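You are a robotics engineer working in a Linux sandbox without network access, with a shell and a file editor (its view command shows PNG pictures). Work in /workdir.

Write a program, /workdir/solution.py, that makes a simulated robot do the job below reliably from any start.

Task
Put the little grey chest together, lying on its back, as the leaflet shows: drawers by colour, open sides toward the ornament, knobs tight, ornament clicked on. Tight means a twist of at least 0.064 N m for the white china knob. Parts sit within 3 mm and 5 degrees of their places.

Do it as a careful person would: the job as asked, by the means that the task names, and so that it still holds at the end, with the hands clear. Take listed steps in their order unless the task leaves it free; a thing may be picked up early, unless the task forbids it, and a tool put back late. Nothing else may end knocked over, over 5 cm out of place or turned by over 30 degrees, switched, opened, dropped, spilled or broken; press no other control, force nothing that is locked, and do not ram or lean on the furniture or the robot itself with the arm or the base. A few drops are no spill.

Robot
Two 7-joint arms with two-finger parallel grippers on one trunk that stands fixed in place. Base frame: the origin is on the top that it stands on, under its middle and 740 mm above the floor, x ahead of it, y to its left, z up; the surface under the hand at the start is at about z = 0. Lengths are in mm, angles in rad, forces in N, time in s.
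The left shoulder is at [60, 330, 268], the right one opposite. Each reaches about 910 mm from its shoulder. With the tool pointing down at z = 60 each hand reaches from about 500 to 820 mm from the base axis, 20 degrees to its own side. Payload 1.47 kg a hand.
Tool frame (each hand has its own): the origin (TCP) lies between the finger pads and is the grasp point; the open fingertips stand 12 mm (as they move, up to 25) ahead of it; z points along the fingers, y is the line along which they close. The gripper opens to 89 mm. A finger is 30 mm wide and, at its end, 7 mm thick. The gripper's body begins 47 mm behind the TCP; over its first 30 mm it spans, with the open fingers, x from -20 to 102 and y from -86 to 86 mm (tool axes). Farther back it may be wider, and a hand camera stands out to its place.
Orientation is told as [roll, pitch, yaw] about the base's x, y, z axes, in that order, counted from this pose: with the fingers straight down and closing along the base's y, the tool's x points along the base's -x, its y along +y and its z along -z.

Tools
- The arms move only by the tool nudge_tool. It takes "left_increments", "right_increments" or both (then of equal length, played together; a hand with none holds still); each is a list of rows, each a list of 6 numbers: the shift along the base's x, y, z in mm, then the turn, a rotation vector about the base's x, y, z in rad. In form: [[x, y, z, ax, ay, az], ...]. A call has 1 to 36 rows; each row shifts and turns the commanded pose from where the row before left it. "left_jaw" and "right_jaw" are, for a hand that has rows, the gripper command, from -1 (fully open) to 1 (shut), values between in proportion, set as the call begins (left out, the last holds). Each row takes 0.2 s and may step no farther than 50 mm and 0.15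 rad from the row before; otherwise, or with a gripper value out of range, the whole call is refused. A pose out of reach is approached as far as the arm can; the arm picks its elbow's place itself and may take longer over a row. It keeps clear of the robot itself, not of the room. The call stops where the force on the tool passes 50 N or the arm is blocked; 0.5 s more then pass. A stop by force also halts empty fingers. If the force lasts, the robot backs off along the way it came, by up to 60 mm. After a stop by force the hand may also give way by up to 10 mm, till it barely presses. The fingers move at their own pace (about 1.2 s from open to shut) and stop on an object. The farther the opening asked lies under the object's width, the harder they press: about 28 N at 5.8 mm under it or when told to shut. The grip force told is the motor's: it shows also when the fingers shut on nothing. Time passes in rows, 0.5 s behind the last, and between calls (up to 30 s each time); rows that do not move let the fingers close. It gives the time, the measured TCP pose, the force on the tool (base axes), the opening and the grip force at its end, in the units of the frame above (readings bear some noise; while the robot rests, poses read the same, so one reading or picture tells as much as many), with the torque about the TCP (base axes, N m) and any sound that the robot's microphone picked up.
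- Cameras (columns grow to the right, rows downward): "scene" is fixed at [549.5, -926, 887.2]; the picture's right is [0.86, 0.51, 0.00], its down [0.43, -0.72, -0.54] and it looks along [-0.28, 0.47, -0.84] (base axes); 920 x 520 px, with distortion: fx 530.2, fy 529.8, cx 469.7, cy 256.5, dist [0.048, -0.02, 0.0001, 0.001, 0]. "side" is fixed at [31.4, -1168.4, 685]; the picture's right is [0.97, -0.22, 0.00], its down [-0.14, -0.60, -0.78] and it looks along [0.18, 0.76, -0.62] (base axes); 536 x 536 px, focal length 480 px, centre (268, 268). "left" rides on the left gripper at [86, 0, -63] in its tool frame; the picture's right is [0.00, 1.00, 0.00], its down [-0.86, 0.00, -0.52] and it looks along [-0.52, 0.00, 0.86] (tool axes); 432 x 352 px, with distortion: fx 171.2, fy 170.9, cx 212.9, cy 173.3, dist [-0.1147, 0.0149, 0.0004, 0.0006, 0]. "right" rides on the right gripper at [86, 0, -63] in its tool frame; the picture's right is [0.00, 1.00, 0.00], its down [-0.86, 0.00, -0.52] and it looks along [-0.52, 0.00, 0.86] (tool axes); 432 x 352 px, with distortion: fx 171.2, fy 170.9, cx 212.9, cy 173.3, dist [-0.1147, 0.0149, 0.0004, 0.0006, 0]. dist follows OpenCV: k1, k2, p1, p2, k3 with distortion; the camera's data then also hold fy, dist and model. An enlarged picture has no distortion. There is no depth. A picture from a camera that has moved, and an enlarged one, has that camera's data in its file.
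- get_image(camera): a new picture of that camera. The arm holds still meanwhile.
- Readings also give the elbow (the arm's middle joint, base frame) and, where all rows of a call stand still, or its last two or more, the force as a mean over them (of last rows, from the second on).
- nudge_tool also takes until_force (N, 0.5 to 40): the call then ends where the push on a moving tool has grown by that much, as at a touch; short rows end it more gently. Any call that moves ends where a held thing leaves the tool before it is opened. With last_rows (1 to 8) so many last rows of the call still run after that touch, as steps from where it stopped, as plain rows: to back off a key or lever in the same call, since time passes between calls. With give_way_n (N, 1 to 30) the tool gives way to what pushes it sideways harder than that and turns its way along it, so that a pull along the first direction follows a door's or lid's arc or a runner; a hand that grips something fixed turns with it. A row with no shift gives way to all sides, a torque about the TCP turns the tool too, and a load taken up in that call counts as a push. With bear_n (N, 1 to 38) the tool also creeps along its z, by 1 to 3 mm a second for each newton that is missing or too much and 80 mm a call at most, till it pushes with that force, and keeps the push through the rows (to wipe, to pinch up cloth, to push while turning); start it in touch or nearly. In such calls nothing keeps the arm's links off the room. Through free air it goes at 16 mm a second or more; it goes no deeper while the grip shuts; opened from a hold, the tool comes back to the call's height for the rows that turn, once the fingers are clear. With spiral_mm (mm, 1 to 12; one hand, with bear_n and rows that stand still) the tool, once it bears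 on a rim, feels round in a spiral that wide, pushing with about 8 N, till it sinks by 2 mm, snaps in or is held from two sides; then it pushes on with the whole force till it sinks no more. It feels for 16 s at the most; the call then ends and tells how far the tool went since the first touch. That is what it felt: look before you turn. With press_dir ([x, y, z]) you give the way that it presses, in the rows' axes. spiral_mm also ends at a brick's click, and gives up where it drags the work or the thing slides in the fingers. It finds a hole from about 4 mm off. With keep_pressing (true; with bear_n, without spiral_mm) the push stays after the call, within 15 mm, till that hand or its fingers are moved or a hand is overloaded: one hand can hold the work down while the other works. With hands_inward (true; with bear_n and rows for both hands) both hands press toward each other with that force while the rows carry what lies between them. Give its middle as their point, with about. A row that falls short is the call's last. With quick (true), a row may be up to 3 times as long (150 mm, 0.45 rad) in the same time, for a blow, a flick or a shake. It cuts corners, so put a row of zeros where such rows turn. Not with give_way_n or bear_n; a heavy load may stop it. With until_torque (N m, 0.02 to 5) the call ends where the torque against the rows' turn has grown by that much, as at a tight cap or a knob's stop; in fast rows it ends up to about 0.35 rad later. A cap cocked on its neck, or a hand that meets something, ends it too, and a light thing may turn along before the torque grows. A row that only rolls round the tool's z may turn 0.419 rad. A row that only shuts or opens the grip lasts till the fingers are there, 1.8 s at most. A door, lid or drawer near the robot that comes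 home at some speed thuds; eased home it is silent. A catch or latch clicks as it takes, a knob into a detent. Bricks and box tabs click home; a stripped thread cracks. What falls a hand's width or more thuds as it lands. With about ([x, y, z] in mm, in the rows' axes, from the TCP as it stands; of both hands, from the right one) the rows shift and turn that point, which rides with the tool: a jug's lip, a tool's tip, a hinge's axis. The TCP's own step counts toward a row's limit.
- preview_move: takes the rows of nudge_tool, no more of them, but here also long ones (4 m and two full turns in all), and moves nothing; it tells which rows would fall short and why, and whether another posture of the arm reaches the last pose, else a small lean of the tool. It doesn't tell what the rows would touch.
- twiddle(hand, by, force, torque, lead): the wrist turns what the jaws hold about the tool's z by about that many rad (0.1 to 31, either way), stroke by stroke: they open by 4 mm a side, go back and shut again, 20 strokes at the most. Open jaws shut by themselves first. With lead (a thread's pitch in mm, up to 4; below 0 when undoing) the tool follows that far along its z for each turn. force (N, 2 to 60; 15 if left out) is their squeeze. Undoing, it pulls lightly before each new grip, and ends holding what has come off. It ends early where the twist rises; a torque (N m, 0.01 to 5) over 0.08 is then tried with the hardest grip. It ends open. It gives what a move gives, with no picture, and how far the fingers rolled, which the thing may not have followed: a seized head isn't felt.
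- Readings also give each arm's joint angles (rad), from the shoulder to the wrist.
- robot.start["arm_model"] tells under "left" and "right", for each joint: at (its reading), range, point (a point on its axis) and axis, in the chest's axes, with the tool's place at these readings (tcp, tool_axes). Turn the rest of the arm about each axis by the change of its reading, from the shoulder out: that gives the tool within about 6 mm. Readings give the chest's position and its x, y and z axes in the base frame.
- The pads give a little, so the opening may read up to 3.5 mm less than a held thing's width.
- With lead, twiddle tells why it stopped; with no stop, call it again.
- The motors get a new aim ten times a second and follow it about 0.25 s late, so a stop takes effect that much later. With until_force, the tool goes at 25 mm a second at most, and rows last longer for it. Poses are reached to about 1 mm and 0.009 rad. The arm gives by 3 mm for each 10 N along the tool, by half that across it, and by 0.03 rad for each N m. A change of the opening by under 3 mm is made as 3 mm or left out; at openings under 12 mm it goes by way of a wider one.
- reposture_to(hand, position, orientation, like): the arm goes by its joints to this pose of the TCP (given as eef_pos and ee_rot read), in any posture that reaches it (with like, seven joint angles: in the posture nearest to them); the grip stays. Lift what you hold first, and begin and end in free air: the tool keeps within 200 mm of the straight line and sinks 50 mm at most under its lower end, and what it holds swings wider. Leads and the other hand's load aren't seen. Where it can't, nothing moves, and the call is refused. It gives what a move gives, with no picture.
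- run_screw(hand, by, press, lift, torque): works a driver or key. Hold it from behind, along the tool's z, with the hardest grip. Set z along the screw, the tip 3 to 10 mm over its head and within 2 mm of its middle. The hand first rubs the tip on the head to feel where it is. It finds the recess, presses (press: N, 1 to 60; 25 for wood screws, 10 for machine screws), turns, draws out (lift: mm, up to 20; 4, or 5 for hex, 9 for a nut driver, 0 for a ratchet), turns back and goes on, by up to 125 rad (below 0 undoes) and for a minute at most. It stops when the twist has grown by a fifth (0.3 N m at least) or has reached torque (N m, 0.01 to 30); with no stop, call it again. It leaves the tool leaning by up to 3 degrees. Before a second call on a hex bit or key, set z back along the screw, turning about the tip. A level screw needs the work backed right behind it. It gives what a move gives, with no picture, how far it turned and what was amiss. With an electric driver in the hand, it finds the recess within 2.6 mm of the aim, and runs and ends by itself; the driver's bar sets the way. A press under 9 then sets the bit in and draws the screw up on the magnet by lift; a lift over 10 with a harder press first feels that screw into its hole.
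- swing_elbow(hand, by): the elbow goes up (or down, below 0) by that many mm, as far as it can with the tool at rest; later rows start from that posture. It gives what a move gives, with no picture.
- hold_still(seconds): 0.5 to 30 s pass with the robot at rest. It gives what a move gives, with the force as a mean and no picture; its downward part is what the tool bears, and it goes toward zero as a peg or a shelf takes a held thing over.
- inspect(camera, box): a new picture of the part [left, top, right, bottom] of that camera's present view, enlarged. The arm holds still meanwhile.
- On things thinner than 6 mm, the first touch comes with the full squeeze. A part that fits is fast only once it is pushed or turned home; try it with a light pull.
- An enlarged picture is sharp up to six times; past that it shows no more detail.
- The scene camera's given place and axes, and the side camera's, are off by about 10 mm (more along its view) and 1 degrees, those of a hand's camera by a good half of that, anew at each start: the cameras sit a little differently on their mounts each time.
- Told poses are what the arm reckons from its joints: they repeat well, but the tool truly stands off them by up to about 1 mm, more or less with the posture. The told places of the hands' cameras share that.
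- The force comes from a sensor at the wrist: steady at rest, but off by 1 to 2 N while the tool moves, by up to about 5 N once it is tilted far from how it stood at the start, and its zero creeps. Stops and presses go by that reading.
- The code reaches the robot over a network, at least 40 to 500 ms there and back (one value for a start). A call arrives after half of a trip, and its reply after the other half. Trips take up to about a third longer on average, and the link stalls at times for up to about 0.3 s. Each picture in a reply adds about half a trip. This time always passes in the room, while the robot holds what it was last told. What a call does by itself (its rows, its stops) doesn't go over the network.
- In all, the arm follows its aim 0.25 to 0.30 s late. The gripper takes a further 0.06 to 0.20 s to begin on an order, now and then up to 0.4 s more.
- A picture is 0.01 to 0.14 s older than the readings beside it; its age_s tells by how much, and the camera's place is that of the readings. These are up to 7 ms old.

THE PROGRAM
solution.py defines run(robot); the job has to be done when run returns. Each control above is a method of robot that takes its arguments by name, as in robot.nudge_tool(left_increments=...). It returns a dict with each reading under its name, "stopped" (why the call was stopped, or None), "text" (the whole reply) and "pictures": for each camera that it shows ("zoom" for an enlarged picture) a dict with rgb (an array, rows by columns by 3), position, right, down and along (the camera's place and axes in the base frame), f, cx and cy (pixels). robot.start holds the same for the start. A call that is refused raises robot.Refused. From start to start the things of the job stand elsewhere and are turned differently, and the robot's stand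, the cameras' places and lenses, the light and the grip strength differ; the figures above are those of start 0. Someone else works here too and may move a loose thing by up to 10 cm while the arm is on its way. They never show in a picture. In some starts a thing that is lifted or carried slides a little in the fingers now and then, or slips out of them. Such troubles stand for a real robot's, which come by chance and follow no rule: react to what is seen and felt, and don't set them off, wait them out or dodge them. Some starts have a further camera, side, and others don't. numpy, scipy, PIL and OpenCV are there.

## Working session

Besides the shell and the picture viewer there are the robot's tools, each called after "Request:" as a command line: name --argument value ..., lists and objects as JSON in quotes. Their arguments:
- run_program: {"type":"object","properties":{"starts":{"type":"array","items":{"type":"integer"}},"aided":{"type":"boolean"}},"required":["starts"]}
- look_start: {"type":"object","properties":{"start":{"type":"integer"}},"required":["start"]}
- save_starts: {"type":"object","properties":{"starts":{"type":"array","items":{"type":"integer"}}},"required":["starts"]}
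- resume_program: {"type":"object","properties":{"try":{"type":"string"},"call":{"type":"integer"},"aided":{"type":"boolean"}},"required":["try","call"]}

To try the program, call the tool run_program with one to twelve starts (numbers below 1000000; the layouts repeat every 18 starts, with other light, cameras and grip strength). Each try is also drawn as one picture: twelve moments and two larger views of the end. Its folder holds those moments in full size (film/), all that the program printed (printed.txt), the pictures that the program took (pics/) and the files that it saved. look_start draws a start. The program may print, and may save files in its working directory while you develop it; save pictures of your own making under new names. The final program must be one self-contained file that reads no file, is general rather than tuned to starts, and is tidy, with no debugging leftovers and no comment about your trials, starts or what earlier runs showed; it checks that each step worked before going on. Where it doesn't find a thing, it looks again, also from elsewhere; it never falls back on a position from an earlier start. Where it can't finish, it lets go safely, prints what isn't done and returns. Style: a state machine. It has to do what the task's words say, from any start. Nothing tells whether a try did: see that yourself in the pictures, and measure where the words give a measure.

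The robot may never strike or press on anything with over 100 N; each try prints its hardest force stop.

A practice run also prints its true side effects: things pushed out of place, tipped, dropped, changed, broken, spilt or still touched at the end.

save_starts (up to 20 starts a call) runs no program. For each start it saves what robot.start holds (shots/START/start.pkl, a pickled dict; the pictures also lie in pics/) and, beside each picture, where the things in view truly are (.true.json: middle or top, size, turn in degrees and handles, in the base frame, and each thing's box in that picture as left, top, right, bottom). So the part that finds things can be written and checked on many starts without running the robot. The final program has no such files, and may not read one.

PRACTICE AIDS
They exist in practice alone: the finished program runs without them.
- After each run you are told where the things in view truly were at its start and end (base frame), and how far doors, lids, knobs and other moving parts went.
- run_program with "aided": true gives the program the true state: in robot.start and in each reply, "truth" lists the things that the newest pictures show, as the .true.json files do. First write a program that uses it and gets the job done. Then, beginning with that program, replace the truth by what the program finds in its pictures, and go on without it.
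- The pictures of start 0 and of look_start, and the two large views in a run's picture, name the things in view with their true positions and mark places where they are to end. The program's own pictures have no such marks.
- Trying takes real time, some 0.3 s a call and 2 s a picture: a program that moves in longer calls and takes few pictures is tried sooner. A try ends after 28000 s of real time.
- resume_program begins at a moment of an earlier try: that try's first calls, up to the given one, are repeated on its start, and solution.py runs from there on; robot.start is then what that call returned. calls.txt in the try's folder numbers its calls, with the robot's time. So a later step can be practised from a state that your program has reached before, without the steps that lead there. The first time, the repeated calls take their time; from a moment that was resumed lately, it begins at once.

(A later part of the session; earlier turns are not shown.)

View /workdir/v/leaf.png

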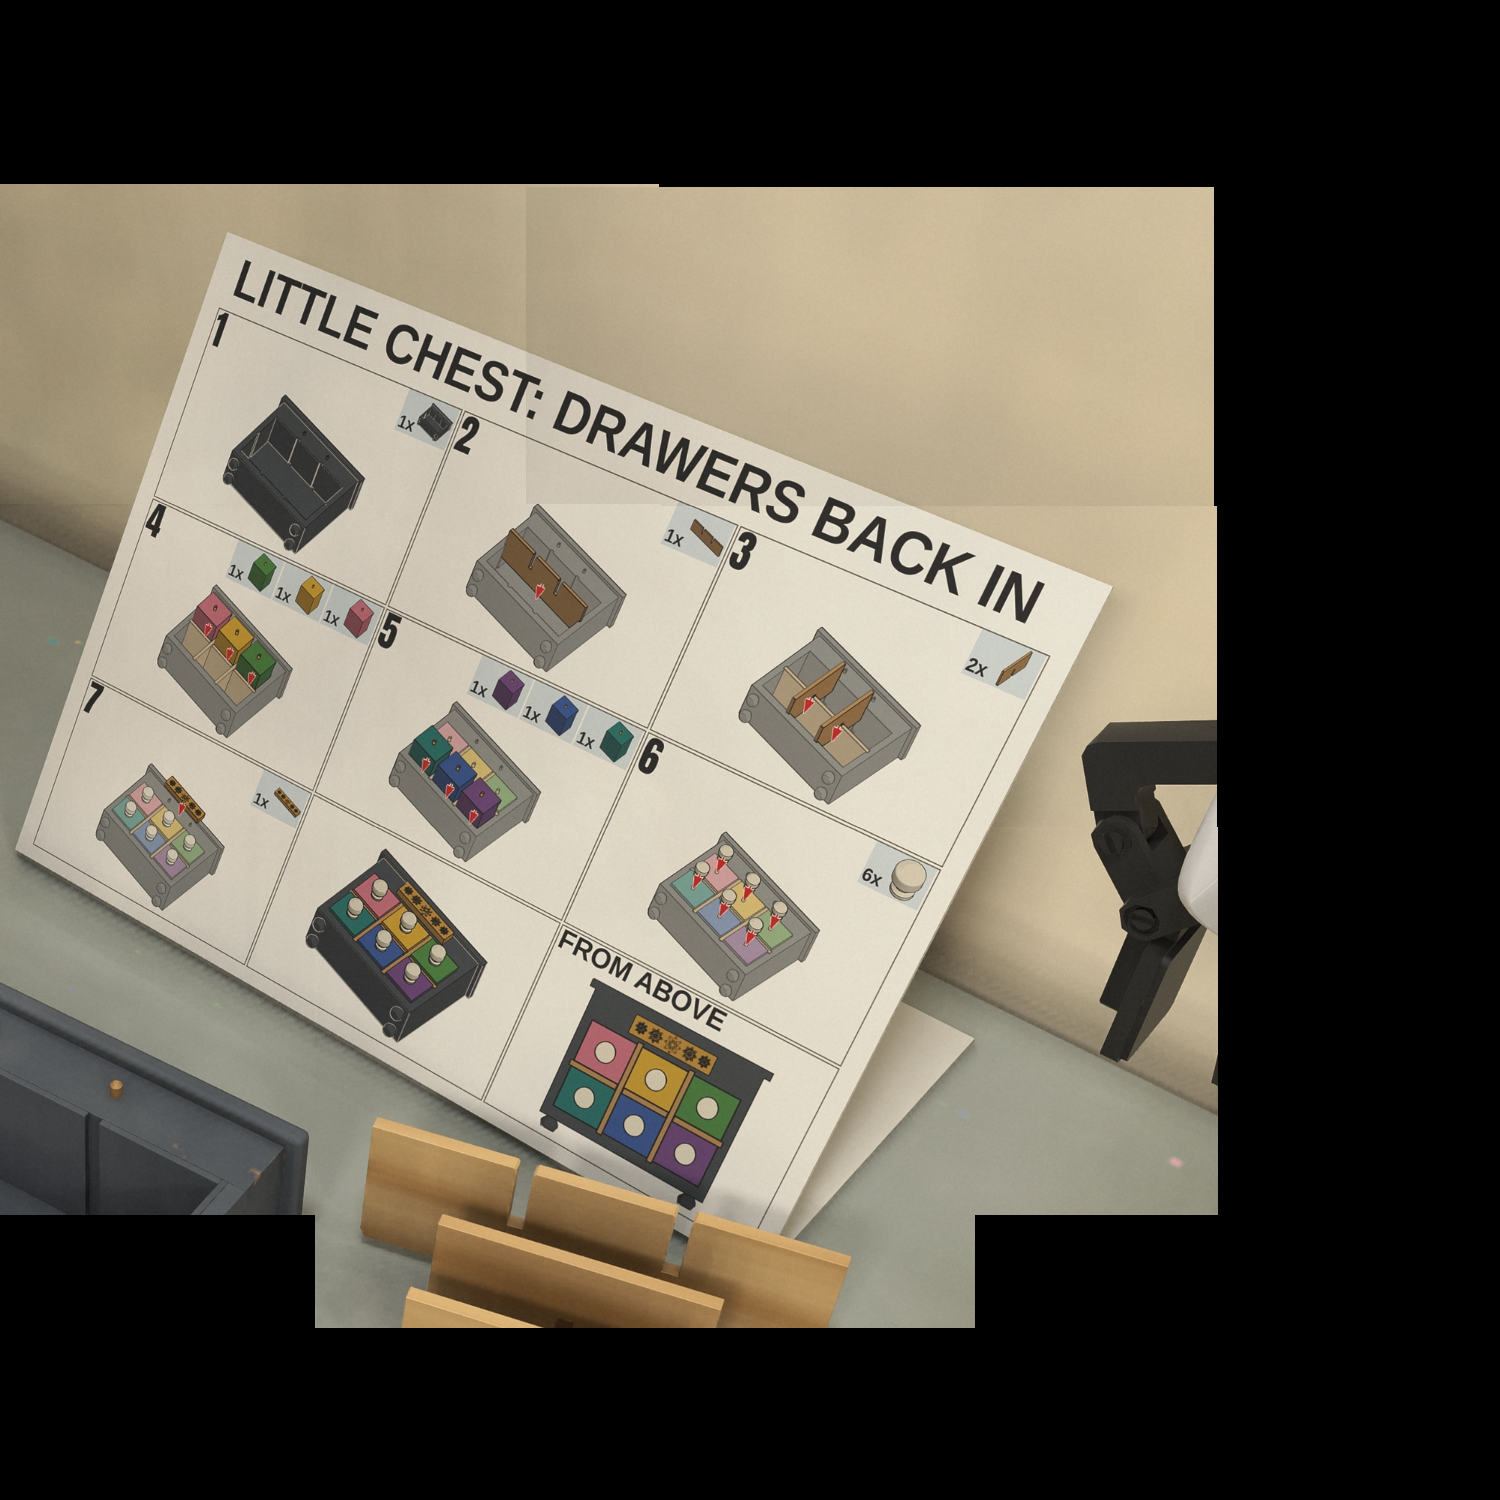

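```bash
cd /workdir
cat > solution.py <<'E'
import numpy as np, cv2
from scipy.spatial.transform import Rotation as Rot
def run(robot):
    p=np.array(robot.start['right_eef_pos'])
    sh=np.array([60,-330,0.])
    for z in (15,70):
      for tilt in (0,0.35,0.7):
        for yaw in (0,np.pi/2,np.pi):
          if tilt and yaw==np.pi/2: continue
          for r in (100,130,160,190,220,260):
            az=-np.pi/2
            u=np.array([np.cos(az),np.sin(az),0]);t=np.array([-u[1],u[0],0])
            a=sh+u*400+[0,0,250]
            b=sh+u*r+[0,0,150]
            c=sh+u*r+[0,0,z]
            rows=[list(a-p)+[0,0,az+yaw],[0,0,0]+list(t*tilt),list(b-a)+[0,0,0],list(c-b)+[0,0,0]]
            rr=robot.preview_move(right_increments=[[float(x) for x in w] for w in rows])
            print(z,tilt,round(yaw,1),r,rr['text'])
E
```

```text
(no output)
```

Request:
run_program --starts '[0]'

```text
start 0: the program ran to its end; ended at 42 s after 84 calls; force stops 0; side effects: none; picture: runs/004_start0/film.png
truly, at the start (base frame, mm): little grey chest middle [373.0, -365.0, 39.0], turned -4.0 degrees; long divider middle [457.0, -676.0, 41.0], turned -101.0 degrees; short divider middle [379.0, -661.0, 41.0], turned -101.0 degrees; short divider middle [418.0, -669.0, 41.0], turned -101.0 degrees; small pink drawer middle [458.0, -122.0, 40.0], turned 87.0 degrees; small yellow drawer middle [104.0, -208.0, 40.0], turned 21.0 degrees; small green drawer middle [368.0, -54.0, 40.0], turned 95.0 degrees; small teal drawer middle [543.0, -26.0, 40.0], turned 175.0 degrees; small blue drawer middle [200.0, -187.0, 40.0], turned 50.0 degrees; small purple drawer middle [339.0, -139.0, 40.0], turned -55.0 degrees; white china knob middle [143.0, -429.0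, 13.0], turned -29.0 degrees; white china knob middle [262.0, -511.0, 13.0], turned 70.0 degrees; white china knob middle [100.0, -634.0, 13.0], turned 110.0 degrees; white china knob middle [381.0, -527.0, 13.0], turned -53.0 degrees; white china knob middle [203.0, -613.0, 13.0], turned -53.0 degrees; white china knob middle [254.0, -613.0, 13.0], turned -124.0 degrees
truly, at the end (base frame, mm): little grey chest middle [373.0, -365.0, 39.0], turned -4.0 degrees; long divider middle [457.0, -676.0, 41.0], turned -101.0 degrees; short divider middle [379.0, -661.0, 41.0], turned -101.0 degrees; short divider middle [418.0, -669.0, 41.0], turned -101.0 degrees; small pink drawer middle [458.0, -122.0, 40.0], turned 87.0 degrees; small yellow drawer middle [104.0, -208.0, 40.0], turned 21.0 degrees; small green drawer middle [368.0, -54.0, 40.0], turned 95.0 degrees; small teal drawer middle [543.0, -26.0, 40.0], turned 175.0 degrees; small blue drawer middle [200.0, -187.0, 40.0], turned 50.0 degrees; small purple drawer middle [339.0, -139.0, 40.0], turned -55.0 degrees; white china knob middle [143.0, -429.0, 13.0], turned -29.0 degrees; white china knob middle [262.0, -511.0, 13.0], turned 70.0 degrees; white china knob middle [100.0, -634.0, 13.0], turned 110.0 degrees; white china knob middle [381.0, -527.0, 13.0], turned -53.0 degrees; white china knob middle [203.0, -613.0, 13.0], turned -53.0 degrees; white china knob middle [254.0, -613.0, 13.0], turned -124.0 degrees
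at its end (1 is at the shoulder); short by 1.0 mm and 0.07 rad; no clear posture reaches the last pose from here; it does with the tool turned by [0.192, 0.175, 0.07] rad about the base axes)
70 0.35 0 160 right hand would fall short: row 2, 3 (row 2: joint 1, 7 at its end (1 is at the shoulder); short by 1.0 mm and 0.07 rad; another posture of the arm reaches the last pose)
70 0.35 0 190 right hand would fall short: row 2 (row 2: joint 1, 7 at its end (1 is at the shoulder); short by 1.0 mm and 0.07 rad; another posture of the arm reaches the last pose)
70 0.35 0 220 right hand would fall short: row 2 (row 2: joint 1, 7 at its end (1 is at the shoulder); short by 1.0 mm and 0.07 rad; another posture of the arm reaches the last pose)
70 0.35 0 260 right hand would fall short: row 2 (row 2: joint 1, 7 at its end (1 is at the shoulder); short by 1.0 mm and 0.07 rad; another posture of the arm reaches the last pose)
70 0.35 3.1 100 every row is in reach
70 0.35 3.1 130 every row is in reach
70 0.35 3.1 160 every row is in reach
70 0.35 3.1 190 every row is in reach
70 0.35 3.1 220 every row is in reach
70 0.35 3.1 260 every row is in reach
70 0.7 0 100 right hand would fall short: row 2, 3 (row 2: joint 1, 7 at its end (1 is at the shoulder); short by 1.0 mm and 0.419 rad; another posture of the arm reaches the last pose)
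70 0.7 0 130 right hand would fall short: row 2, 3 (row 2: joint 1, 7 at its end (1 is at the shoulder); short by 1.0 mm and 0.419 rad; another posture of the arm reaches the last pose)
70 0.7 0 160 right hand would fall short: row 2, 3 (row 2: joint 1, 7 at its end (1 is at the shoulder); short by 1.0 mm and 0.419 rad; another posture of the arm reaches the last pose)
70 0.7 0 190 right hand would fall short: row 2, 3 (row 2: joint 1, 7 at its end (1 is at the shoulder); short by 1.0 mm and 0.419 rad; another posture of the arm reaches the last pose)
70 0.7 0 220 right hand would fall short: row 2, 3, 4 (row 2: joint 1, 7 at its end (1 is at the shoulder); short by 1.0 mm and 0.419 rad; another posture of the arm reaches the last pose)
70 0.7 0 260 right hand would fall short: row 2, 3, 4 (row 2: joint 1, 7 at its end (1 is at the shoulder); short by 1.0 mm and 0.419 rad; another posture of the arm reaches the last pose)
70 0.7 3.1 100 every row is in reach
70 0.7 3.1 130 every row is in reach
70 0.7 3.1 160 every row is in reach
70 0.7 3.1 190 every row is in reach
70 0.7 3.1 220 every row is in reach
70 0.7 3.1 260 every row is in reach
```

```bash
cd /workdir; sed 's/right hand would fall short: //; s/(1 is at the shoulder)//; s/another posture of the arm reaches the last pose/OTHER/; s/no clear posture reaches the last pose from here/NONE/; s/ rad about the base axes//' runs/004_start0/printed.txt | cut -c1-190 | head -60
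```

```text
15 0 0 100 row 3, 4 (row 3: the arm would meet the robot's body; short by 79.0 mm and 0.0 rad; NONE)
15 0 0 130 row 3, 4 (row 3: the arm would meet the robot's body; short by 48.0 mm and 0.0 rad; NONE; it does with the tool turned by [0.524, 0.0, 0.0])
15 0 0 160 row 3, 4 (row 3: the arm would meet the robot's body; short by 11.0 mm and 0.0 rad; NONE; it does with the tool turned by [0.192, 0.192, 0.0])
15 0 0 190 row 4 (row 4: the arm would meet the robot's body; short by 76.0 mm and 0.0 rad; OTHER)
15 0 0 220 every row is in reach
15 0 0 260 every row is in reach
15 0 1.6 100 row 3, 4 (row 3: the arm would meet the robot's body; short by 50.0 mm and 0.0 rad; NONE)
15 0 1.6 130 row 3, 4 (row 3: the arm would meet the robot's body; short by 21.0 mm and 0.0 rad; NONE; it does with the tool turned by [0.367, 0.367, 0.0])
15 0 1.6 160 row 4 (row 4: joint 2, 4 at its end ; short by 53.0 mm and 0.0 rad; OTHER)
15 0 1.6 190 every row is in reach
15 0 1.6 220 every row is in reach
15 0 1.6 260 every row is in reach
15 0 3.1 100 row 3, 4 (row 3: the arm would meet the robot's body; short by 34.0 mm and 0.0 rad; NONE; it does with the tool turned by [0.262, 0.0, 0.0])
15 0 3.1 130 row 4 (row 4: the arm would meet the robot's body; short by 123.0 mm and 0.0 rad; OTHER)
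15 0 3.1 160 row 4 (row 4: joint 2, 4 at its end ; short by 53.0 mm and 0.0 rad; OTHER)
15 0 3.1 190 every row is in reach
15 0 3.1 220 every row is in reach
15 0 3.1 260 every row is in reach
15 0.35 0 100 row 2, 3, 4 (row 2: joint 1, 7 at its end ; short by 1.0 mm and 0.07 rad; NONE; it does with the tool turned by [0.367, 0.349, 0.122])
15 0.35 0 130 row 2, 3, 4 (row 2: joint 1, 7 at its end ; short by 1.0 mm and 0.07 rad; NONE; it does with the tool turned by [0.192, 0.175, 0.07])
15 0.35 0 160 row 2, 3 (row 2: joint 1, 7 at its end ; short by 1.0 mm and 0.07 rad; OTHER)
15 0.35 0 190 row 2 (row 2: joint 1, 7 at its end ; short by 1.0 mm and 0.07 rad; OTHER)
15 0.35 0 220 row 2 (row 2: joint 1, 7 at its end ; short by 1.0 mm and 0.07 rad; OTHER)
15 0.35 0 260 row 2, 4 (row 2: joint 1, 7 at its end ; short by 1.0 mm and 0.07 rad; OTHER)
15 0.35 3.1 100 every row is in reach
15 0.35 3.1 130 every row is in reach
15 0.35 3.1 160 every row is in reach
15 0.35 3.1 190 every row is in reach
15 0.35 3.1 220 every row is in reach
15 0.35 3.1 260 every row is in reach
15 0.7 0 100 row 2, 3 (row 2: joint 1, 7 at its end ; short by 1.0 mm and 0.419 rad; OTHER)
15 0.7 0 130 row 2, 3, 4 (row 2: joint 1, 7 at its end ; short by 1.0 mm and 0.419 rad; OTHER)
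15 0.7 0 160 row 2, 3, 4 (row 2: joint 1, 7 at its end ; short by 1.0 mm and 0.419 rad; OTHER)
15 0.7 0 190 row 2, 3, 4 (row 2: joint 1, 7 at its end ; short by 1.0 mm and 0.419 rad; OTHER)
15 0.7 0 220 row 2, 3, 4 (row 2: joint 1, 7 at its end ; short by 1.0 mm and 0.419 rad; OTHER)
15 0.7 0 260 row 2, 3, 4 (row 2: joint 1, 7 at its end ; short by 1.0 mm and 0.419 rad; OTHER)
15 0.7 3.1 100 every row is in reach
15 0.7 3.1 130 every row is in reach
15 0.7 3.1 160 every row is in reach
15 0.7 3.1 190 every row is in reach
15 0.7 3.1 220 every row is in reach
15 0.7 3.1 260 every row is in reach
70 0 0 100 row 3, 4 (row 3: the arm would meet the robot's body; short by 79.0 mm and 0.0 rad; NONE)
70 0 0 130 row 3, 4 (row 3: the arm would meet the robot's body; short by 48.0 mm and 0.0 rad; NONE; it does with the tool turned by [0.524, 0.0, 0.0])
70 0 0 160 row 3, 4 (row 3: the arm would meet the robot's body; short by 11.0 mm and 0.0 rad; NONE; it does with the tool turned by [0.192, 0.192, 0.0])
70 0 0 190 row 4 (row 4: the arm would meet the robot's body; short by 16.0 mm and 0.0 rad; OTHER)
70 0 0 220 every row is in reach
70 0 0 260 every row is in reach
70 0 1.6 100 row 3, 4 (row 3: the arm would meet the robot's body; short by 50.0 mm and 0.0 rad; NONE)
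70 0 1.6 130 row 3, 4 (row 3: the arm would meet the robot's body; short by 21.0 mm and 0.0 rad; NONE; it does with the tool turned by [0.367, 0.367, 0.0])
70 0 1.6 160 every row is in reach
70 0 1.6 190 every row is in reach
70 0 1.6 220 every row is in reach
70 0 1.6 260 every row is in reach
70 0 3.1 100 row 3, 4 (row 3: the arm would meet the robot's body; short by 34.0 mm and 0.0 rad; NONE; it does with the tool turned by [0.262, 0.0, 0.0])
70 0 3.1 130 row 4 (row 4: the arm would meet the robot's body; short by 69.0 mm and 0.0 rad; OTHER)
70 0 3.1 160 every row is in reach
70 0 3.1 190 every row is in reach
70 0 3.1 220 every row is in reach
70 0 3.1 260 every row is in reach
```

```bash
cd /workdir; mkdir -p dev; cat > dev/base.py <<'E'
import numpy as np, cv2, pickle, json
from scipy.spatial.transform import Rotation as Rot
R0=np.diag([-1.,1,-1])
def rz(a): return Rot.from_rotvec([0,0,a]).as_matrix()
def tool(yaw,pitch=0,roll=0): return Rot.from_euler('xyz',[roll,pitch,yaw]).as_matrix()@R0
class B:
    def __init__(s,robot):
        s.r=robot; s.last=robot.start; s.log=[]
    def pose(s,h):
        return np.array(s.last[h+'_eef_pos'],float), Rot.from_euler('xyz',s.last[h+'_ee_rot']).as_matrix()@R0
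    def call(s,name,**kw):
        r=getattr(s.r,name)(**kw)
        if 'left_eef_pos' in r: s.last=r
        return r
    def rows(s,h,rows,jaw=None,**kw):
        a={h+'_increments':[[float(x) for x in w] for w in rows]}
        if jaw is not None: a[h+'_jaw']=float(jaw)
        return s.call('nudge_tool',**a,**kw)
    def go(s,h,p,R=None,step=30,jaw=None,**kw):
        p0,R1=s.pose(h); d=np.array(p,float)-p0
        w=np.zeros(3) if R is None else Rot.from_matrix(R@R1.T).as_rotvec()
        n=int(max(1,np.ceil(np.linalg.norm(d)/step),np.ceil(np.linalg.norm(w)/.12)))
        for i in range(0,n,36):
            r=s.rows(h,[list(d/n)+list(w/n)]*min(36,n-i),jaw,**kw)
        return r
    def show(s,h,tag=''):
        l=s.last
        extra={k:v for k,v in l.items() if not any(k.endswith(e) for e in ('eef_pos','ee_rot','_force','ft_torque','_width','joint angles','_elbow','text','truth','pictures','clock','chest position','chest axes','arm_model')) and v is not None}
        print(tag,l['clock'],l[h+'_eef_pos'],l[h+'_ee_rot'],'F',l[h+'_force'],'T',l[h+'_ft_torque'],'w',l[h+'_width'],l[h+'_gripper_force'],'q',l[h+'_joint angles'],extra)
    def pic(s,h,box=None,tag=''):
        r=s.r.get_image(camera=h) if box is None else s.r.inspect(camera=h,box=[int(x) for x in box])
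        p=list(r['pictures'].values())[0]
        s.log.append(dict(tag=tag,cam=h,pic=p,state={k:v for k,v in s.last.items() if k not in('pictures','text')}))
        return p
    def save(s): pickle.dump(s.log,open('log.pkl','wb'))
E
cat dev/base.py > solution.py; cat >> solution.py <<'E'
def run(robot):
    b=B(robot); h='right'
    b.go(h,[320,-620,260]); b.show(h)
    b.go(h,[320,-406,170]); b.show(h,'goal 320 -406 170')
    b.rows(h,[[0]*6]); b.show(h,'zero')
    b.rows(h,[[0]*6]*5); b.show(h,'zero')
    for i in range(5):
        b.rows(h,[[.3,0,0,0,0,0]]); b.show(h,'+.3x')
    for i in range(5):
        b.rows(h,[[0,-.3,0,0,0,0.002]]); b.show(h,'-.3y +.002')
    for i in range(4):
        b.rows(h,[[0,0,-5,0,0,0]]); b.show(h,'-5z')
    c=np.array([321,-406,76.])
    for yaw in (0,1.57,3.0,1.5,0,-1.2):
        R=tool(yaw)
        b.go(h,c+[0,0,120]+R[:,0]*-50,R); b.show(h,'yaw %.2f'%yaw)
        p=b.pic(h); print(p['position'],p['right'],p['down'])
        b.pic(h,[100,20,330,200])
    b.save()
E
```

```text
(no output)
```

Request:
run_program --starts '[6]'

```text
start 6: the program ran to its end; ended at 51 s after 36 calls; force stops 0; side effects: none; picture: runs/005_start6/film.png
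truly, at the start (base frame, mm): little grey chest middle [321.0, -406.0, 39.0], turned 175.0 degrees; long divider middle [468.0, -663.0, 41.0], turned -85.0 degrees; short divider middle [388.0, -671.0, 41.0], turned -85.0 degrees; short divider middle [428.0, -667.0, 41.0], turned -85.0 degrees; small pink drawer middle [432.0, -235.0, 40.0], turned -92.0 degrees; small yellow drawer middle [222.0, -240.0, 40.0], turned 31.0 degrees; small green drawer middle [310.0, -83.0, 40.0], turned 109.0 degrees; small teal drawer middle [478.0, -108.0, 40.0], turned 10.0 degrees; small blue drawer middle [107.0, -173.0, 40.0], turned -64.0 degrees; small purple drawer middle [327.0, -185.0, 40.0], turned -89.0 degrees; white china knob middle [121.0, -463.0, 13.0], turned -85.0 degrees; white china knob middle [168.0, -641.0, 13.0], turned 35.0 degrees; white china knob middle [210.0, -567.0, 13.0], turned 166.0 degrees; white china knob middle [397.0, -566.0, 13.0], turned 109.0 degrees; white china knob middle [276.0, -570.0, 13.0], turned 78.0 degrees; white china knob middle [350.0, -758.0, 13.0], turned -36.0 degrees
truly, at the end (base frame, mm): little grey chest middle [321.0, -406.0, 39.0], turned 175.0 degrees; long divider middle [468.0, -663.0, 41.0], turned -85.0 degrees; short divider middle [388.0, -671.0, 41.0], turned -85.0 degrees; short divider middle [428.0, -667.0, 41.0], turned -85.0 degrees; small pink drawer middle [432.0, -235.0, 40.0], turned -92.0 degrees; small yellow drawer middle [222.0, -240.0, 40.0], turned 31.0 degrees; small green drawer middle [310.0, -83.0, 40.0], turned 109.0 degrees; small teal drawer middle [478.0, -108.0, 40.0], turned 10.0 degrees; small blue drawer middle [107.0, -173.0, 40.0], turned -64.0 degrees; small purple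 drawer middle [327.0, -185.0, 40.0], turned -89.0 degrees; white china knob middle [121.0, -463.0, 13.0], turned -85.0 degrees; white china knob middle [168.0, -641.0, 13.0], turned 35.0 degrees; white china knob middle [210.0, -567.0, 13.0], turned 166.0 degrees; white china knob middle [397.0, -566.0, 13.0], turned 109.0 degrees; white china knob middle [276.0, -570.0, 13.0], turned 78.0 degrees; white china knob middle [350.0, -758.0, 13.0], turned -36.0 degrees
3] [0.0, 0.0, 0.009] F [-0.2, 0.2, -0.1] T [-0.03, -0.01, 0.01] w 88.8 0.0 q [-0.946, -0.771, 0.639, 2.775, 0.49, 1.084, 2.431] {"right joints allow a turn about the tool's z of": [1.222, -6.283]}
-5z 23.2 [321.1, -407.9, 155.8] [0.0, 0.0, 0.009] F [0.3, -0.3, 0.3] T [0.04, 0.03, 0.0] w 88.8 0.1 q [-0.946, -0.761, 0.648, 2.784, 0.496, 1.065, 2.431] {"right joints allow a turn about the tool's z of": [1.222, -6.283]}
-5z 24.4 [321.1, -407.6, 150.4] [0.0, 0.0, 0.009] F [0.0, -0.1, 0.2] T [0.01, 0.0, 0.01] w 88.8 0.0 q [-0.946, -0.75, 0.656, 2.793, 0.503, 1.044, 2.429] {"right joints allow a turn about the tool's z of": [1.222, -6.283]}
yaw 0.00 25.9 [370.6, -406.3, 196.6] [-0.002, -0.001, 0.0] F [0.1, -0.2, 0.1] T [0.03, 0.01, 0.0] w 88.8 0.0 q [-1.014, -0.641, 0.698, 2.573, 0.438, 1.126, 2.522] {"right joints allow a turn about the tool's z of": [1.047, -6.283]}
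[ 283.6 -405.9  261. ] [ 0.e+00  1.e+00 -6.e-04] [8.553e-01 3.000e-04 5.182e-01]
yaw 1.57 30.8 [321.3, -355.5, 195.9] [0.003, 0.001, 1.574] F [0.0, 0.3, -0.2] T [-0.05, 0.0, 0.01] w 88.8 0.1 q [-0.522, -0.778, 0.382, 2.737, 0.286, 1.164, 1.208] {"right joints allow a turn about the tool's z of": [2.793, -5.76]}
[ 321.2 -441.8  260.9] [-1.     -0.0016  0.0036] [5.000e-04 8.569e-01 5.155e-01]
yaw 3.00 35.5 [272.5, -398.7, 196.2] [0.0, 0.005, 2.997] F [0.4, 0.3, 0.1] T [-0.04, 0.07, 0.0] w 88.8 0.1 q [-0.251, -0.927, -0.054, 2.841, -0.045, 1.22, -0.126] {"right joints allow a turn about the tool's z of": [4.538, -4.189]}
[ 356.8 -411.1  261.4] [-1.460e-01 -9.893e-01  3.000e-04] [-0.8484  0.1253  0.5142]
yaw 1.50 40.2 [324.7, -355.5, 196.1] [0.003, -0.002, 1.503] F [-0.1, 0.0, 0.1] T [0.0, -0.01, 0.0] w 88.8 0.1 q [-0.539, -0.766, 0.396, 2.726, 0.297, 1.162, 1.271] {"right joints allow a turn about the tool's z of": [2.793, -5.76]}
[ 318.2 -441.6  260.6] [-0.9979  0.0654  0.0037] [0.0578 0.8526 0.5193]
yaw 0.00 44.9 [371.0, -407.0, 196.3] [0.0, 0.001, 0.002] F [0.1, -0.1, 0.4] T [0.01, 0.02, 0.01] w 88.8 0.2 q [-1.016, -0.634, 0.698, 2.569, 0.435, 1.124, 2.522] {"right joints allow a turn about the tool's z of": [1.047, -6.283]}
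[ 283.9 -407.2  261.4] [-0.004  1.    -0.   ] [0.8566 0.0034 0.516 ]
yaw -1.20 49.2 [339.4, -451.4, 196.0] [-0.004, -0.007, -1.201] F [-0.4, -0.1, 0.4] T [0.01, -0.04, 0.01] w 88.8 0.0 q [-1.785, -1.306, 1.007, 2.539, 0.955, 1.641, 3.058] {"right joints allow a turn about the tool's z of": [0.0, -6.283]}
[ 307.3 -370.7  260.3] [ 0.9319  0.3628 -0.004 ] [ 0.3115 -0.7945  0.5212]
```

```bash
cd /workdir; cut -c1-190 runs/005_start6/printed.txt | sed 's/ F \[.*w / /; s/{.*//' | head -17; ls runs/005_start6 runs/005_start6/pics | tr '\n' ' '
cat > dev/mont.py <<'E'
import sys,cv2,numpy as np
# mont.py out cols scale files...
out,cols,sc=sys.argv[1],int(sys.argv[2]),float(sys.argv[3]); fs=sys.argv[4:]
ims=[cv2.imread(f) for f in fs]
H=max(i.shape[0] for i in ims);W=max(i.shape[1] for i in ims)
H=int(H*sc);W=int(W*sc)
rows=(len(ims)+cols-1)//cols
o=np.zeros((rows*H,cols*W,3),np.uint8)
for k,(i,f) in enumerate(zip(ims,fs)):
    i=cv2.resize(i,(int(i.shape[1]*sc),int(i.shape[0]*sc)),interpolation=cv2.INTER_CUBIC if sc>1 else cv2.INTER_AREA)
    cv2.putText(i,f.split('/')[-1][:-4],(3,14),0,.5,(0,255,255),1)
    o[k//cols*H:k//cols*H+i.shape[0],k%cols*W:k%cols*W+i.shape[1]]=i
cv2.imwrite(out,o)
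E
python3 dev/mont.py v/a.png 4 1 $(ls runs/005_start6/pics/0[1-9]*.png | head -8)
```

```text
 2.8 [320.0, -620.4, 259.7] [0.0, 0.002, 0.0] a turn about the 
goal 320 -406 170 5.3 [319.2, -406.0, 170.1] [-0.003, 0.0, 0.0] a 
zero 6.4 [319.4, -406.5, 170.4] [0.0, 0.0, 0.0] 88.8 0.0 q [-0.946, -0.798, 0.623, 2.759, 0.482, 1.124, 2.438] 
zero 8.3 [319.3, -406.5, 170.4] [0.0, 0.0, 0.0] 88.8 0.1 q [-0.946, -0.798, 0.623, 2.759, 0.482, 1.124, 2.438] 
+.3x 9.5 [319.4, -406.5, 170.4] [0.0, 0.0, 0.0] a turn about the t
+.3x 10.7 [319.6, -405.5, 170.3] [0.0, 0.0, 0.0] a turn about 
+.3x 11.8 [320.6, -406.0, 170.4] [0.0, 0.0, 0.0] a turn about the
+.3x 12.9 [320.7, -406.0, 170.5] [0.0, 0.0, 0.0] a turn about th
+.3x 14.1 [320.7, -406.0, 170.5] [0.0, 0.0, 0.0] a turn about 
-.3y +.002 15.2 [320.7, -406.0, 170.5] [0.0, 0.0, 0.0] a turn ab
-.3y +.002 16.3 [320.3, -406.9, 170.2] [0.0, 0.0, 0.0] a turn a
-.3y +.002 17.4 [320.3, -406.8, 170.2] [0.0, 0.0, 0.0] a turn a
-.3y +.002 18.6 [321.5, -406.9, 170.1] [0.0, 0.0, 0.009] a turn 
-.3y +.002 19.7 [321.5, -406.9, 170.1] [0.0, 0.0, 0.009] a turn 
-5z 20.9 [320.9, -407.1, 165.7] [0.0, 0.0, 0.009] a turn about the 
-5z 22.0 [320.7, -407.5, 160.3] [0.0, 0.0, 0.009] a turn about
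-5z 23.2 [321.1, -407.9, 155.8] [0.0, 0.0, 0.009] a turn about th
runs/005_start6: calls.txt film film.png log.pkl pics printed.txt solution.py  runs/005_start6/pics: 000_left.json 000_left.png 000_right.json 000_right.png 000_scene.json 000_scene.png 000_side.json 000_side.png 024_right.json 024_right.png 025_zoom.json 025_zoom.png 028_right.json 028_right.png 029_zoom.json 029_zoom.png 031_right.json 031_right.png 033_zoom.json 033_zoom.png 035_right.json 035_right.png 036_zoom.json 036_zoom.png 039_right.json 039_right.png 040_zoom.json 040_zoom.png 043_right.json 043_right.png 044_zoom.json 044_zoom.png 
```

View /workdir/v/a.png

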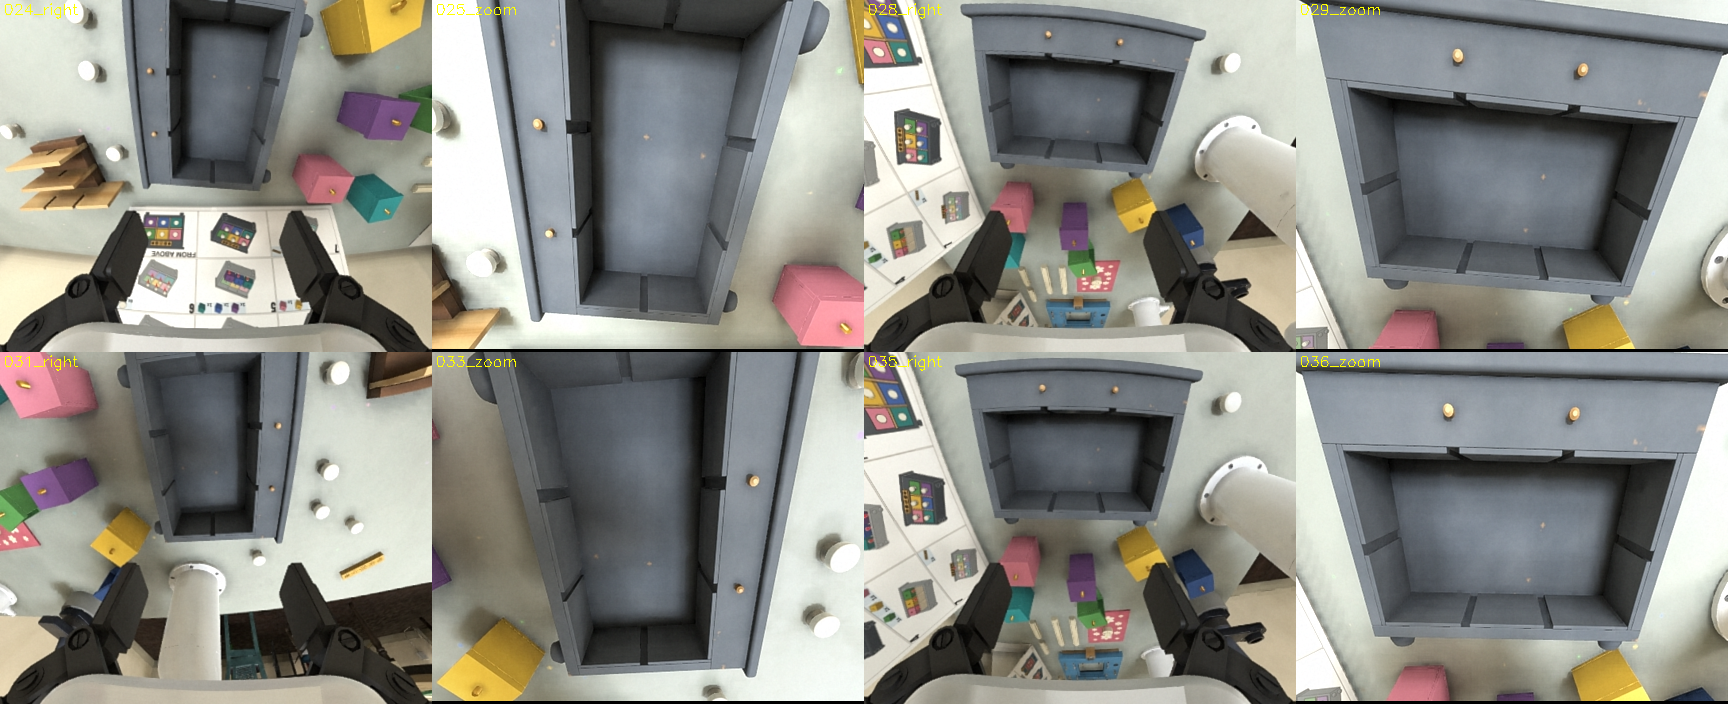

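```bash
cd /workdir
cat dev/base.py > solution.py; cat >> solution.py <<'E'
def proj(p,X):
    d=np.array(X,float)-p['position']; z=d@p['along']; x=d@p['right']/z;y=d@p['down']/z
    r2=x*x+y*y;k=1+p['dist'][0]*r2+p['dist'][1]*r2*r2
    return np.array([p['cx']+p['f']*x*k,p['cy']+p['fy']*y*k])
def run(robot):
    b=B(robot); h='right'
    def zoom(p,X,w,tag):
        u=proj(p,X); b.pic(h,[max(0,u[0]-w),max(0,u[1]-w*.8),min(432,u[0]+w),min(352,u[1]+w*.8)],tag)
    b.go(h,[320,-620,260]);b.go(h,[350,-406,260])
    c=np.array([321,-406,76.]); Rc=rz(np.radians(175))
    for yaw,dz,dx in ((0,90,50),(1.5,80,50),(3.0,90,50),(4.6,80,50),(4.6,170,0),(3.0,170,0),(1.5,170,0)):
        R=tool(yaw)
        b.go(h,c+[0,0,dz]+R[:,0]*-dx,R); b.rows(h,[[0]*6]);b.show(h,'yaw %.2f'%yaw)
        p=b.pic(h,None,'chest')
        zoom(p,c,110 if dz<100 else 75,'chest')
        if dz<100 and yaw<2:
            for sx in(-1,1):
                for sy in (-1,1): zoom(p,c+Rc@[sx*60,sy*45,0],55,'chest')
    c=np.array([428,-667,70.])
    b.go(h,[360,-600,240])
    for yaw,dz,dx in ((1.6,80,40),(3.1,90,10),(3.1,90,-40),(0.1,120,-20)):
        R=tool(yaw)
        b.go(h,c+[0,0,dz]+R[:,0]*-dx,R); b.rows(h,[[0]*6]);b.show(h,'yaw %.2f'%yaw)
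        p=b.pic(h,None,'rack'); zoom(p,c,100,'rack'); zoom(p,c+[0,0,-10],50,'rack')
    b.go(h,[360,-600,200])
    c=np.array([276,-570,20.])
    for yaw,dz,dx in ((0.1,70,86),(0.1,50,-30),(1.6,50,0)):
        R=tool(yaw)
        b.go(h,b.pose(h)[0]*[1,1,0]+[0,0,160]);b.go(h,c+[0,0,140]+R[:,0]*-dx,R)
        b.go(h,c+[0,0,dz+30]+R[:,0]*-dx,R); b.rows(h,[[0]*6]);b.show(h,'yaw %.2f'%yaw)
        p=b.pic(h,None,'knob'); zoom(p,c,36,'knob')
    b.go(h,b.pose(h)[0]*[1,1,0]+[0,0,160])
    c=np.array([70,-715,5.])
    for yaw,dz,dx in ((0.,80,60),(-1.5,80,0)):
        R=tool(yaw)
        b.go(h,c+[0,0,dz]+R[:,0]*-dx,R); b.rows(h,[[0]*6]);b.show(h,'yaw %.2f'%yaw)
        p=b.pic(h,None,'orn'); zoom(p,c,75,'orn')
    b.go(h,[100,-700,220],tool(0));b.go(h,[330,-600,220],tool(1));b.go(h,[350,-350,220],tool(1.5))
    c=np.array([432,-235,60.])
    for yaw,dz,dx in ((1.55,70,0),(3.1,70,0),(0,70,0)):
        R=tool(yaw)
        b.go(h,c+[0,0,dz]+R[:,0]*-dx,R); b.rows(h,[[0]*6]);b.show(h,'yaw %.2f'%yaw)
        p=b.pic(h,None,'drawer'); zoom(p,c-[0,0,15],60,'drawer')
    b.save()
E
```

```text
(no output)
```

Request:
run_program --starts '[6]'

```text
start 6: the program ran to its end; ended at 142 s after 102 calls; force stops 0; side effects: none; picture: runs/006_start6/film.png
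truly, at the start (base frame, mm): little grey chest middle [321.0, -406.0, 39.0], turned 175.0 degrees; long divider middle [468.0, -663.0, 41.0], turned -85.0 degrees; short divider middle [388.0, -671.0, 41.0], turned -85.0 degrees; short divider middle [428.0, -667.0, 41.0], turned -85.0 degrees; small pink drawer middle [432.0, -235.0, 40.0], turned -92.0 degrees; small yellow drawer middle [222.0, -240.0, 40.0], turned 31.0 degrees; small green drawer middle [310.0, -83.0, 40.0], turned 109.0 degrees; small teal drawer middle [478.0, -108.0, 40.0], turned 10.0 degrees; small blue drawer middle [107.0, -173.0, 40.0], turned -64.0 degrees; small purple drawer middle [327.0, -185.0, 40.0], turned -89.0 degrees; white china knob middle [121.0, -463.0, 13.0], turned -85.0 degrees; white china knob middle [168.0, -641.0, 13.0], turned 35.0 degrees; white china knob middle [210.0, -567.0, 13.0], turned 166.0 degrees; white china knob middle [397.0, -566.0, 13.0], turned 109.0 degrees; white china knob middle [276.0, -570.0, 13.0], turned 78.0 degrees; white china knob middle [350.0, -758.0, 13.0], turned -36.0 degrees
truly, at the end (base frame, mm): little grey chest middle [321.0, -406.0, 39.0], turned 175.0 degrees; long divider middle [468.0, -663.0, 41.0], turned -85.0 degrees; short divider middle [388.0, -671.0, 41.0], turned -85.0 degrees; short divider middle [428.0, -667.0, 41.0], turned -85.0 degrees; small pink drawer middle [432.0, -235.0, 40.0], turned -92.0 degrees; small yellow drawer middle [222.0, -240.0, 40.0], turned 31.0 degrees; small green drawer middle [310.0, -83.0, 40.0], turned 109.0 degrees; small teal drawer middle [478.0, -108.0, 40.0], turned 10.0 degrees; small blue drawer middle [107.0, -173.0, 40.0], turned -64.0 degrees; small purple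 drawer middle [327.0, -185.0, 40.0], turned -89.0 degrees; white china knob middle [121.0, -463.0, 13.0], turned -85.0 degrees; white china knob middle [168.0, -641.0, 13.0], turned 35.0 degrees; white china knob middle [210.0, -567.0, 13.0], turned 166.0 degrees; white china knob middle [397.0, -566.0, 13.0], turned 109.0 degrees; white china knob middle [276.0, -570.0, 13.0], turned 78.0 degrees; white china knob middle [350.0, -758.0, 13.0], turned -36.0 degrees
0 82.2 [361.7, -561.1, 120.3] [0.002, 0.002, 0.105] F [0.0, 0.2, 0.3] T [-0.04, 0.01, 0.01] w 88.8 0.0 q [-0.728, -0.129, 0.075, 2.52, 0.014, 0.75, 2.372] {'left_mean force': [-0.08, -0.06, 0.08], 'right_mean force': [0.01, 0.16, 0.34], "right joints allow a turn about the tool's z of": [0.698, -5.411]}
yaw 0.10 88.9 [246.8, -573.2, 100.5] [0.0, 0.007, 0.098] F [0.1, 0.0, 0.4] T [-0.01, 0.02, 0.01] w 88.8 0.1 q [-0.836, -0.333, -0.082, 2.784, -0.051, 0.695, 2.169] {'left_mean force': [-0.09, -0.04, 0.08], 'right_mean force': [0.08, 0.06, 0.35], "right joints allow a turn about the tool's z of": [1.745, -5.934]}
yaw 1.60 97.4 [275.5, -570.4, 100.6] [-0.002, 0.0, 1.602] F [-0.1, 0.2, 0.3] T [-0.05, 0.0, 0.01] w 88.8 0.0 q [-0.527, -0.291, -0.33, 2.735, -0.145, 0.688, 0.806] {'left_mean force': [-0.08, -0.03, 0.12], 'right_mean force': [-0.14, 0.24, 0.29], "right joints allow a turn about the tool's z of": [2.443, -4.538]}
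yaw 0.00 104.8 [130.4, -715.6, 85.0] [0.002, -0.009, 0.002] F [0.0, 0.2, 0.1] T [-0.04, 0.0, 0.0] w 88.8 0.0 q [-0.916, -0.007, -0.476, 2.513, 0.01, 0.637, 1.737] {'left_mean force': [-0.03, -0.01, 0.13], 'right_mean force': [-0.05, 0.2, 0.17], "right joints allow a turn about the tool's z of": [1.222, -4.712]}
yaw -1.50 112.0 [70.6, -715.7, 85.7] [0.0, 0.002, -1.501] F [0.1, 0.1, 0.1] T [-0.03, 0.03, 0.01] w 88.8 0.0 q [-2.452, -0.044, 0.913, 2.534, 0.058, 0.637, 3.056] {'left_mean force': [-0.06, -0.09, 0.13], 'right_mean force': [0.14, 0.19, 0.21], "right joints allow a turn about the tool's z of": [0.0, -6.109]}
yaw 1.55 126.3 [432.3, -235.7, 130.3] [0.0, -0.011, 1.543] F [-0.1, 0.0, 0.1] T [-0.03, 0.01, 0.0] w 88.8 0.0 q [-0.684, -0.23, 0.923, 2.494, 0.271, 0.803, 1.634] {'left_mean force': [-0.04, -0.1, 0.14], 'right_mean force': [-0.06, 0.09, 0.18], "right joints allow a turn about the tool's z of": [1.745, -4.887]}
yaw 3.10 132.1 [432.2, -234.6, 130.1] [-0.005, 0.005, 3.106] F [-0.2, 0.2, 0.0] T [-0.04, -0.02, 0.0] w 88.8 0.0 q [-0.44, -0.182, 0.688, 2.499, 0.168, 0.784, 0.155] {'left_mean force': [-0.06, -0.13, 0.14], 'right_mean force': [-0.21, 0.15, 0.13], "right joints allow a turn about the tool's z of": [3.316, -3.316]}
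yaw 0.00 140.6 [432.2, -234.4, 129.7] [0.005, -0.002, 0.0] F [0.1, 0.1, 0.3] T [-0.04, 0.02, 0.0] w 88.8 0.1 q [-1.007, -0.41, 1.236, 2.475, 0.518, 0.876, 2.993] {'left_mean force': [-0.11, -0.16, 0.13], 'right_mean force': [0.05, 0.03, 0.33], "right joints allow a turn about the tool's z of": [0.175, -6.283]}
```

```bash
cd /workdir; cat > dev/dump.py <<'E'
import pickle,sys,cv2,os,glob
L=pickle.load(open(sys.argv[1]+'/log.pkl','rb'))
os.makedirs('v/d',exist_ok=True)
for f in glob.glob('v/d/*'): os.remove(f)
for i,e in enumerate(L):
    cv2.imwrite(f'v/d/{i:03d}_{e["tag"]}.png',e['pic']['rgb'][...,::-1])
print(len(L),' '.join(f'{i}:{e["tag"]}' for i,e in enumerate(L)))
E
python3 dev/dump.py runs/006_start6; python3 dev/mont.py v/a.png 3 1.4 v/d/00[2-5]* v/d/00[89]*;  python3 dev/mont.py v/b.png 3 1.4 v/d/02[3467]* v/d/029* v/d/030*; python3 dev/mont.py v/c.png 3 1.4 v/d/03[579]* v/d/04[1357]* v/d/049* v/d/042*
```

```text
50 0:chest 1:chest 2:chest 3:chest 4:chest 5:chest 6:chest 7:chest 8:chest 9:chest 10:chest 11:chest 12:chest 13:chest 14:chest 15:chest 16:chest 17:chest 18:chest 19:chest 20:chest 21:chest 22:rack 23:rack 24:rack 25:rack 26:rack 27:rack 28:rack 29:rack 30:rack 31:rack 32:rack 33:rack 34:knob 35:knob 36:knob 37:knob 38:knob 39:knob 40:orn 41:orn 42:orn 43:orn 44:drawer 45:drawer 46:drawer 47:drawer 48:drawer 49:drawer
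```

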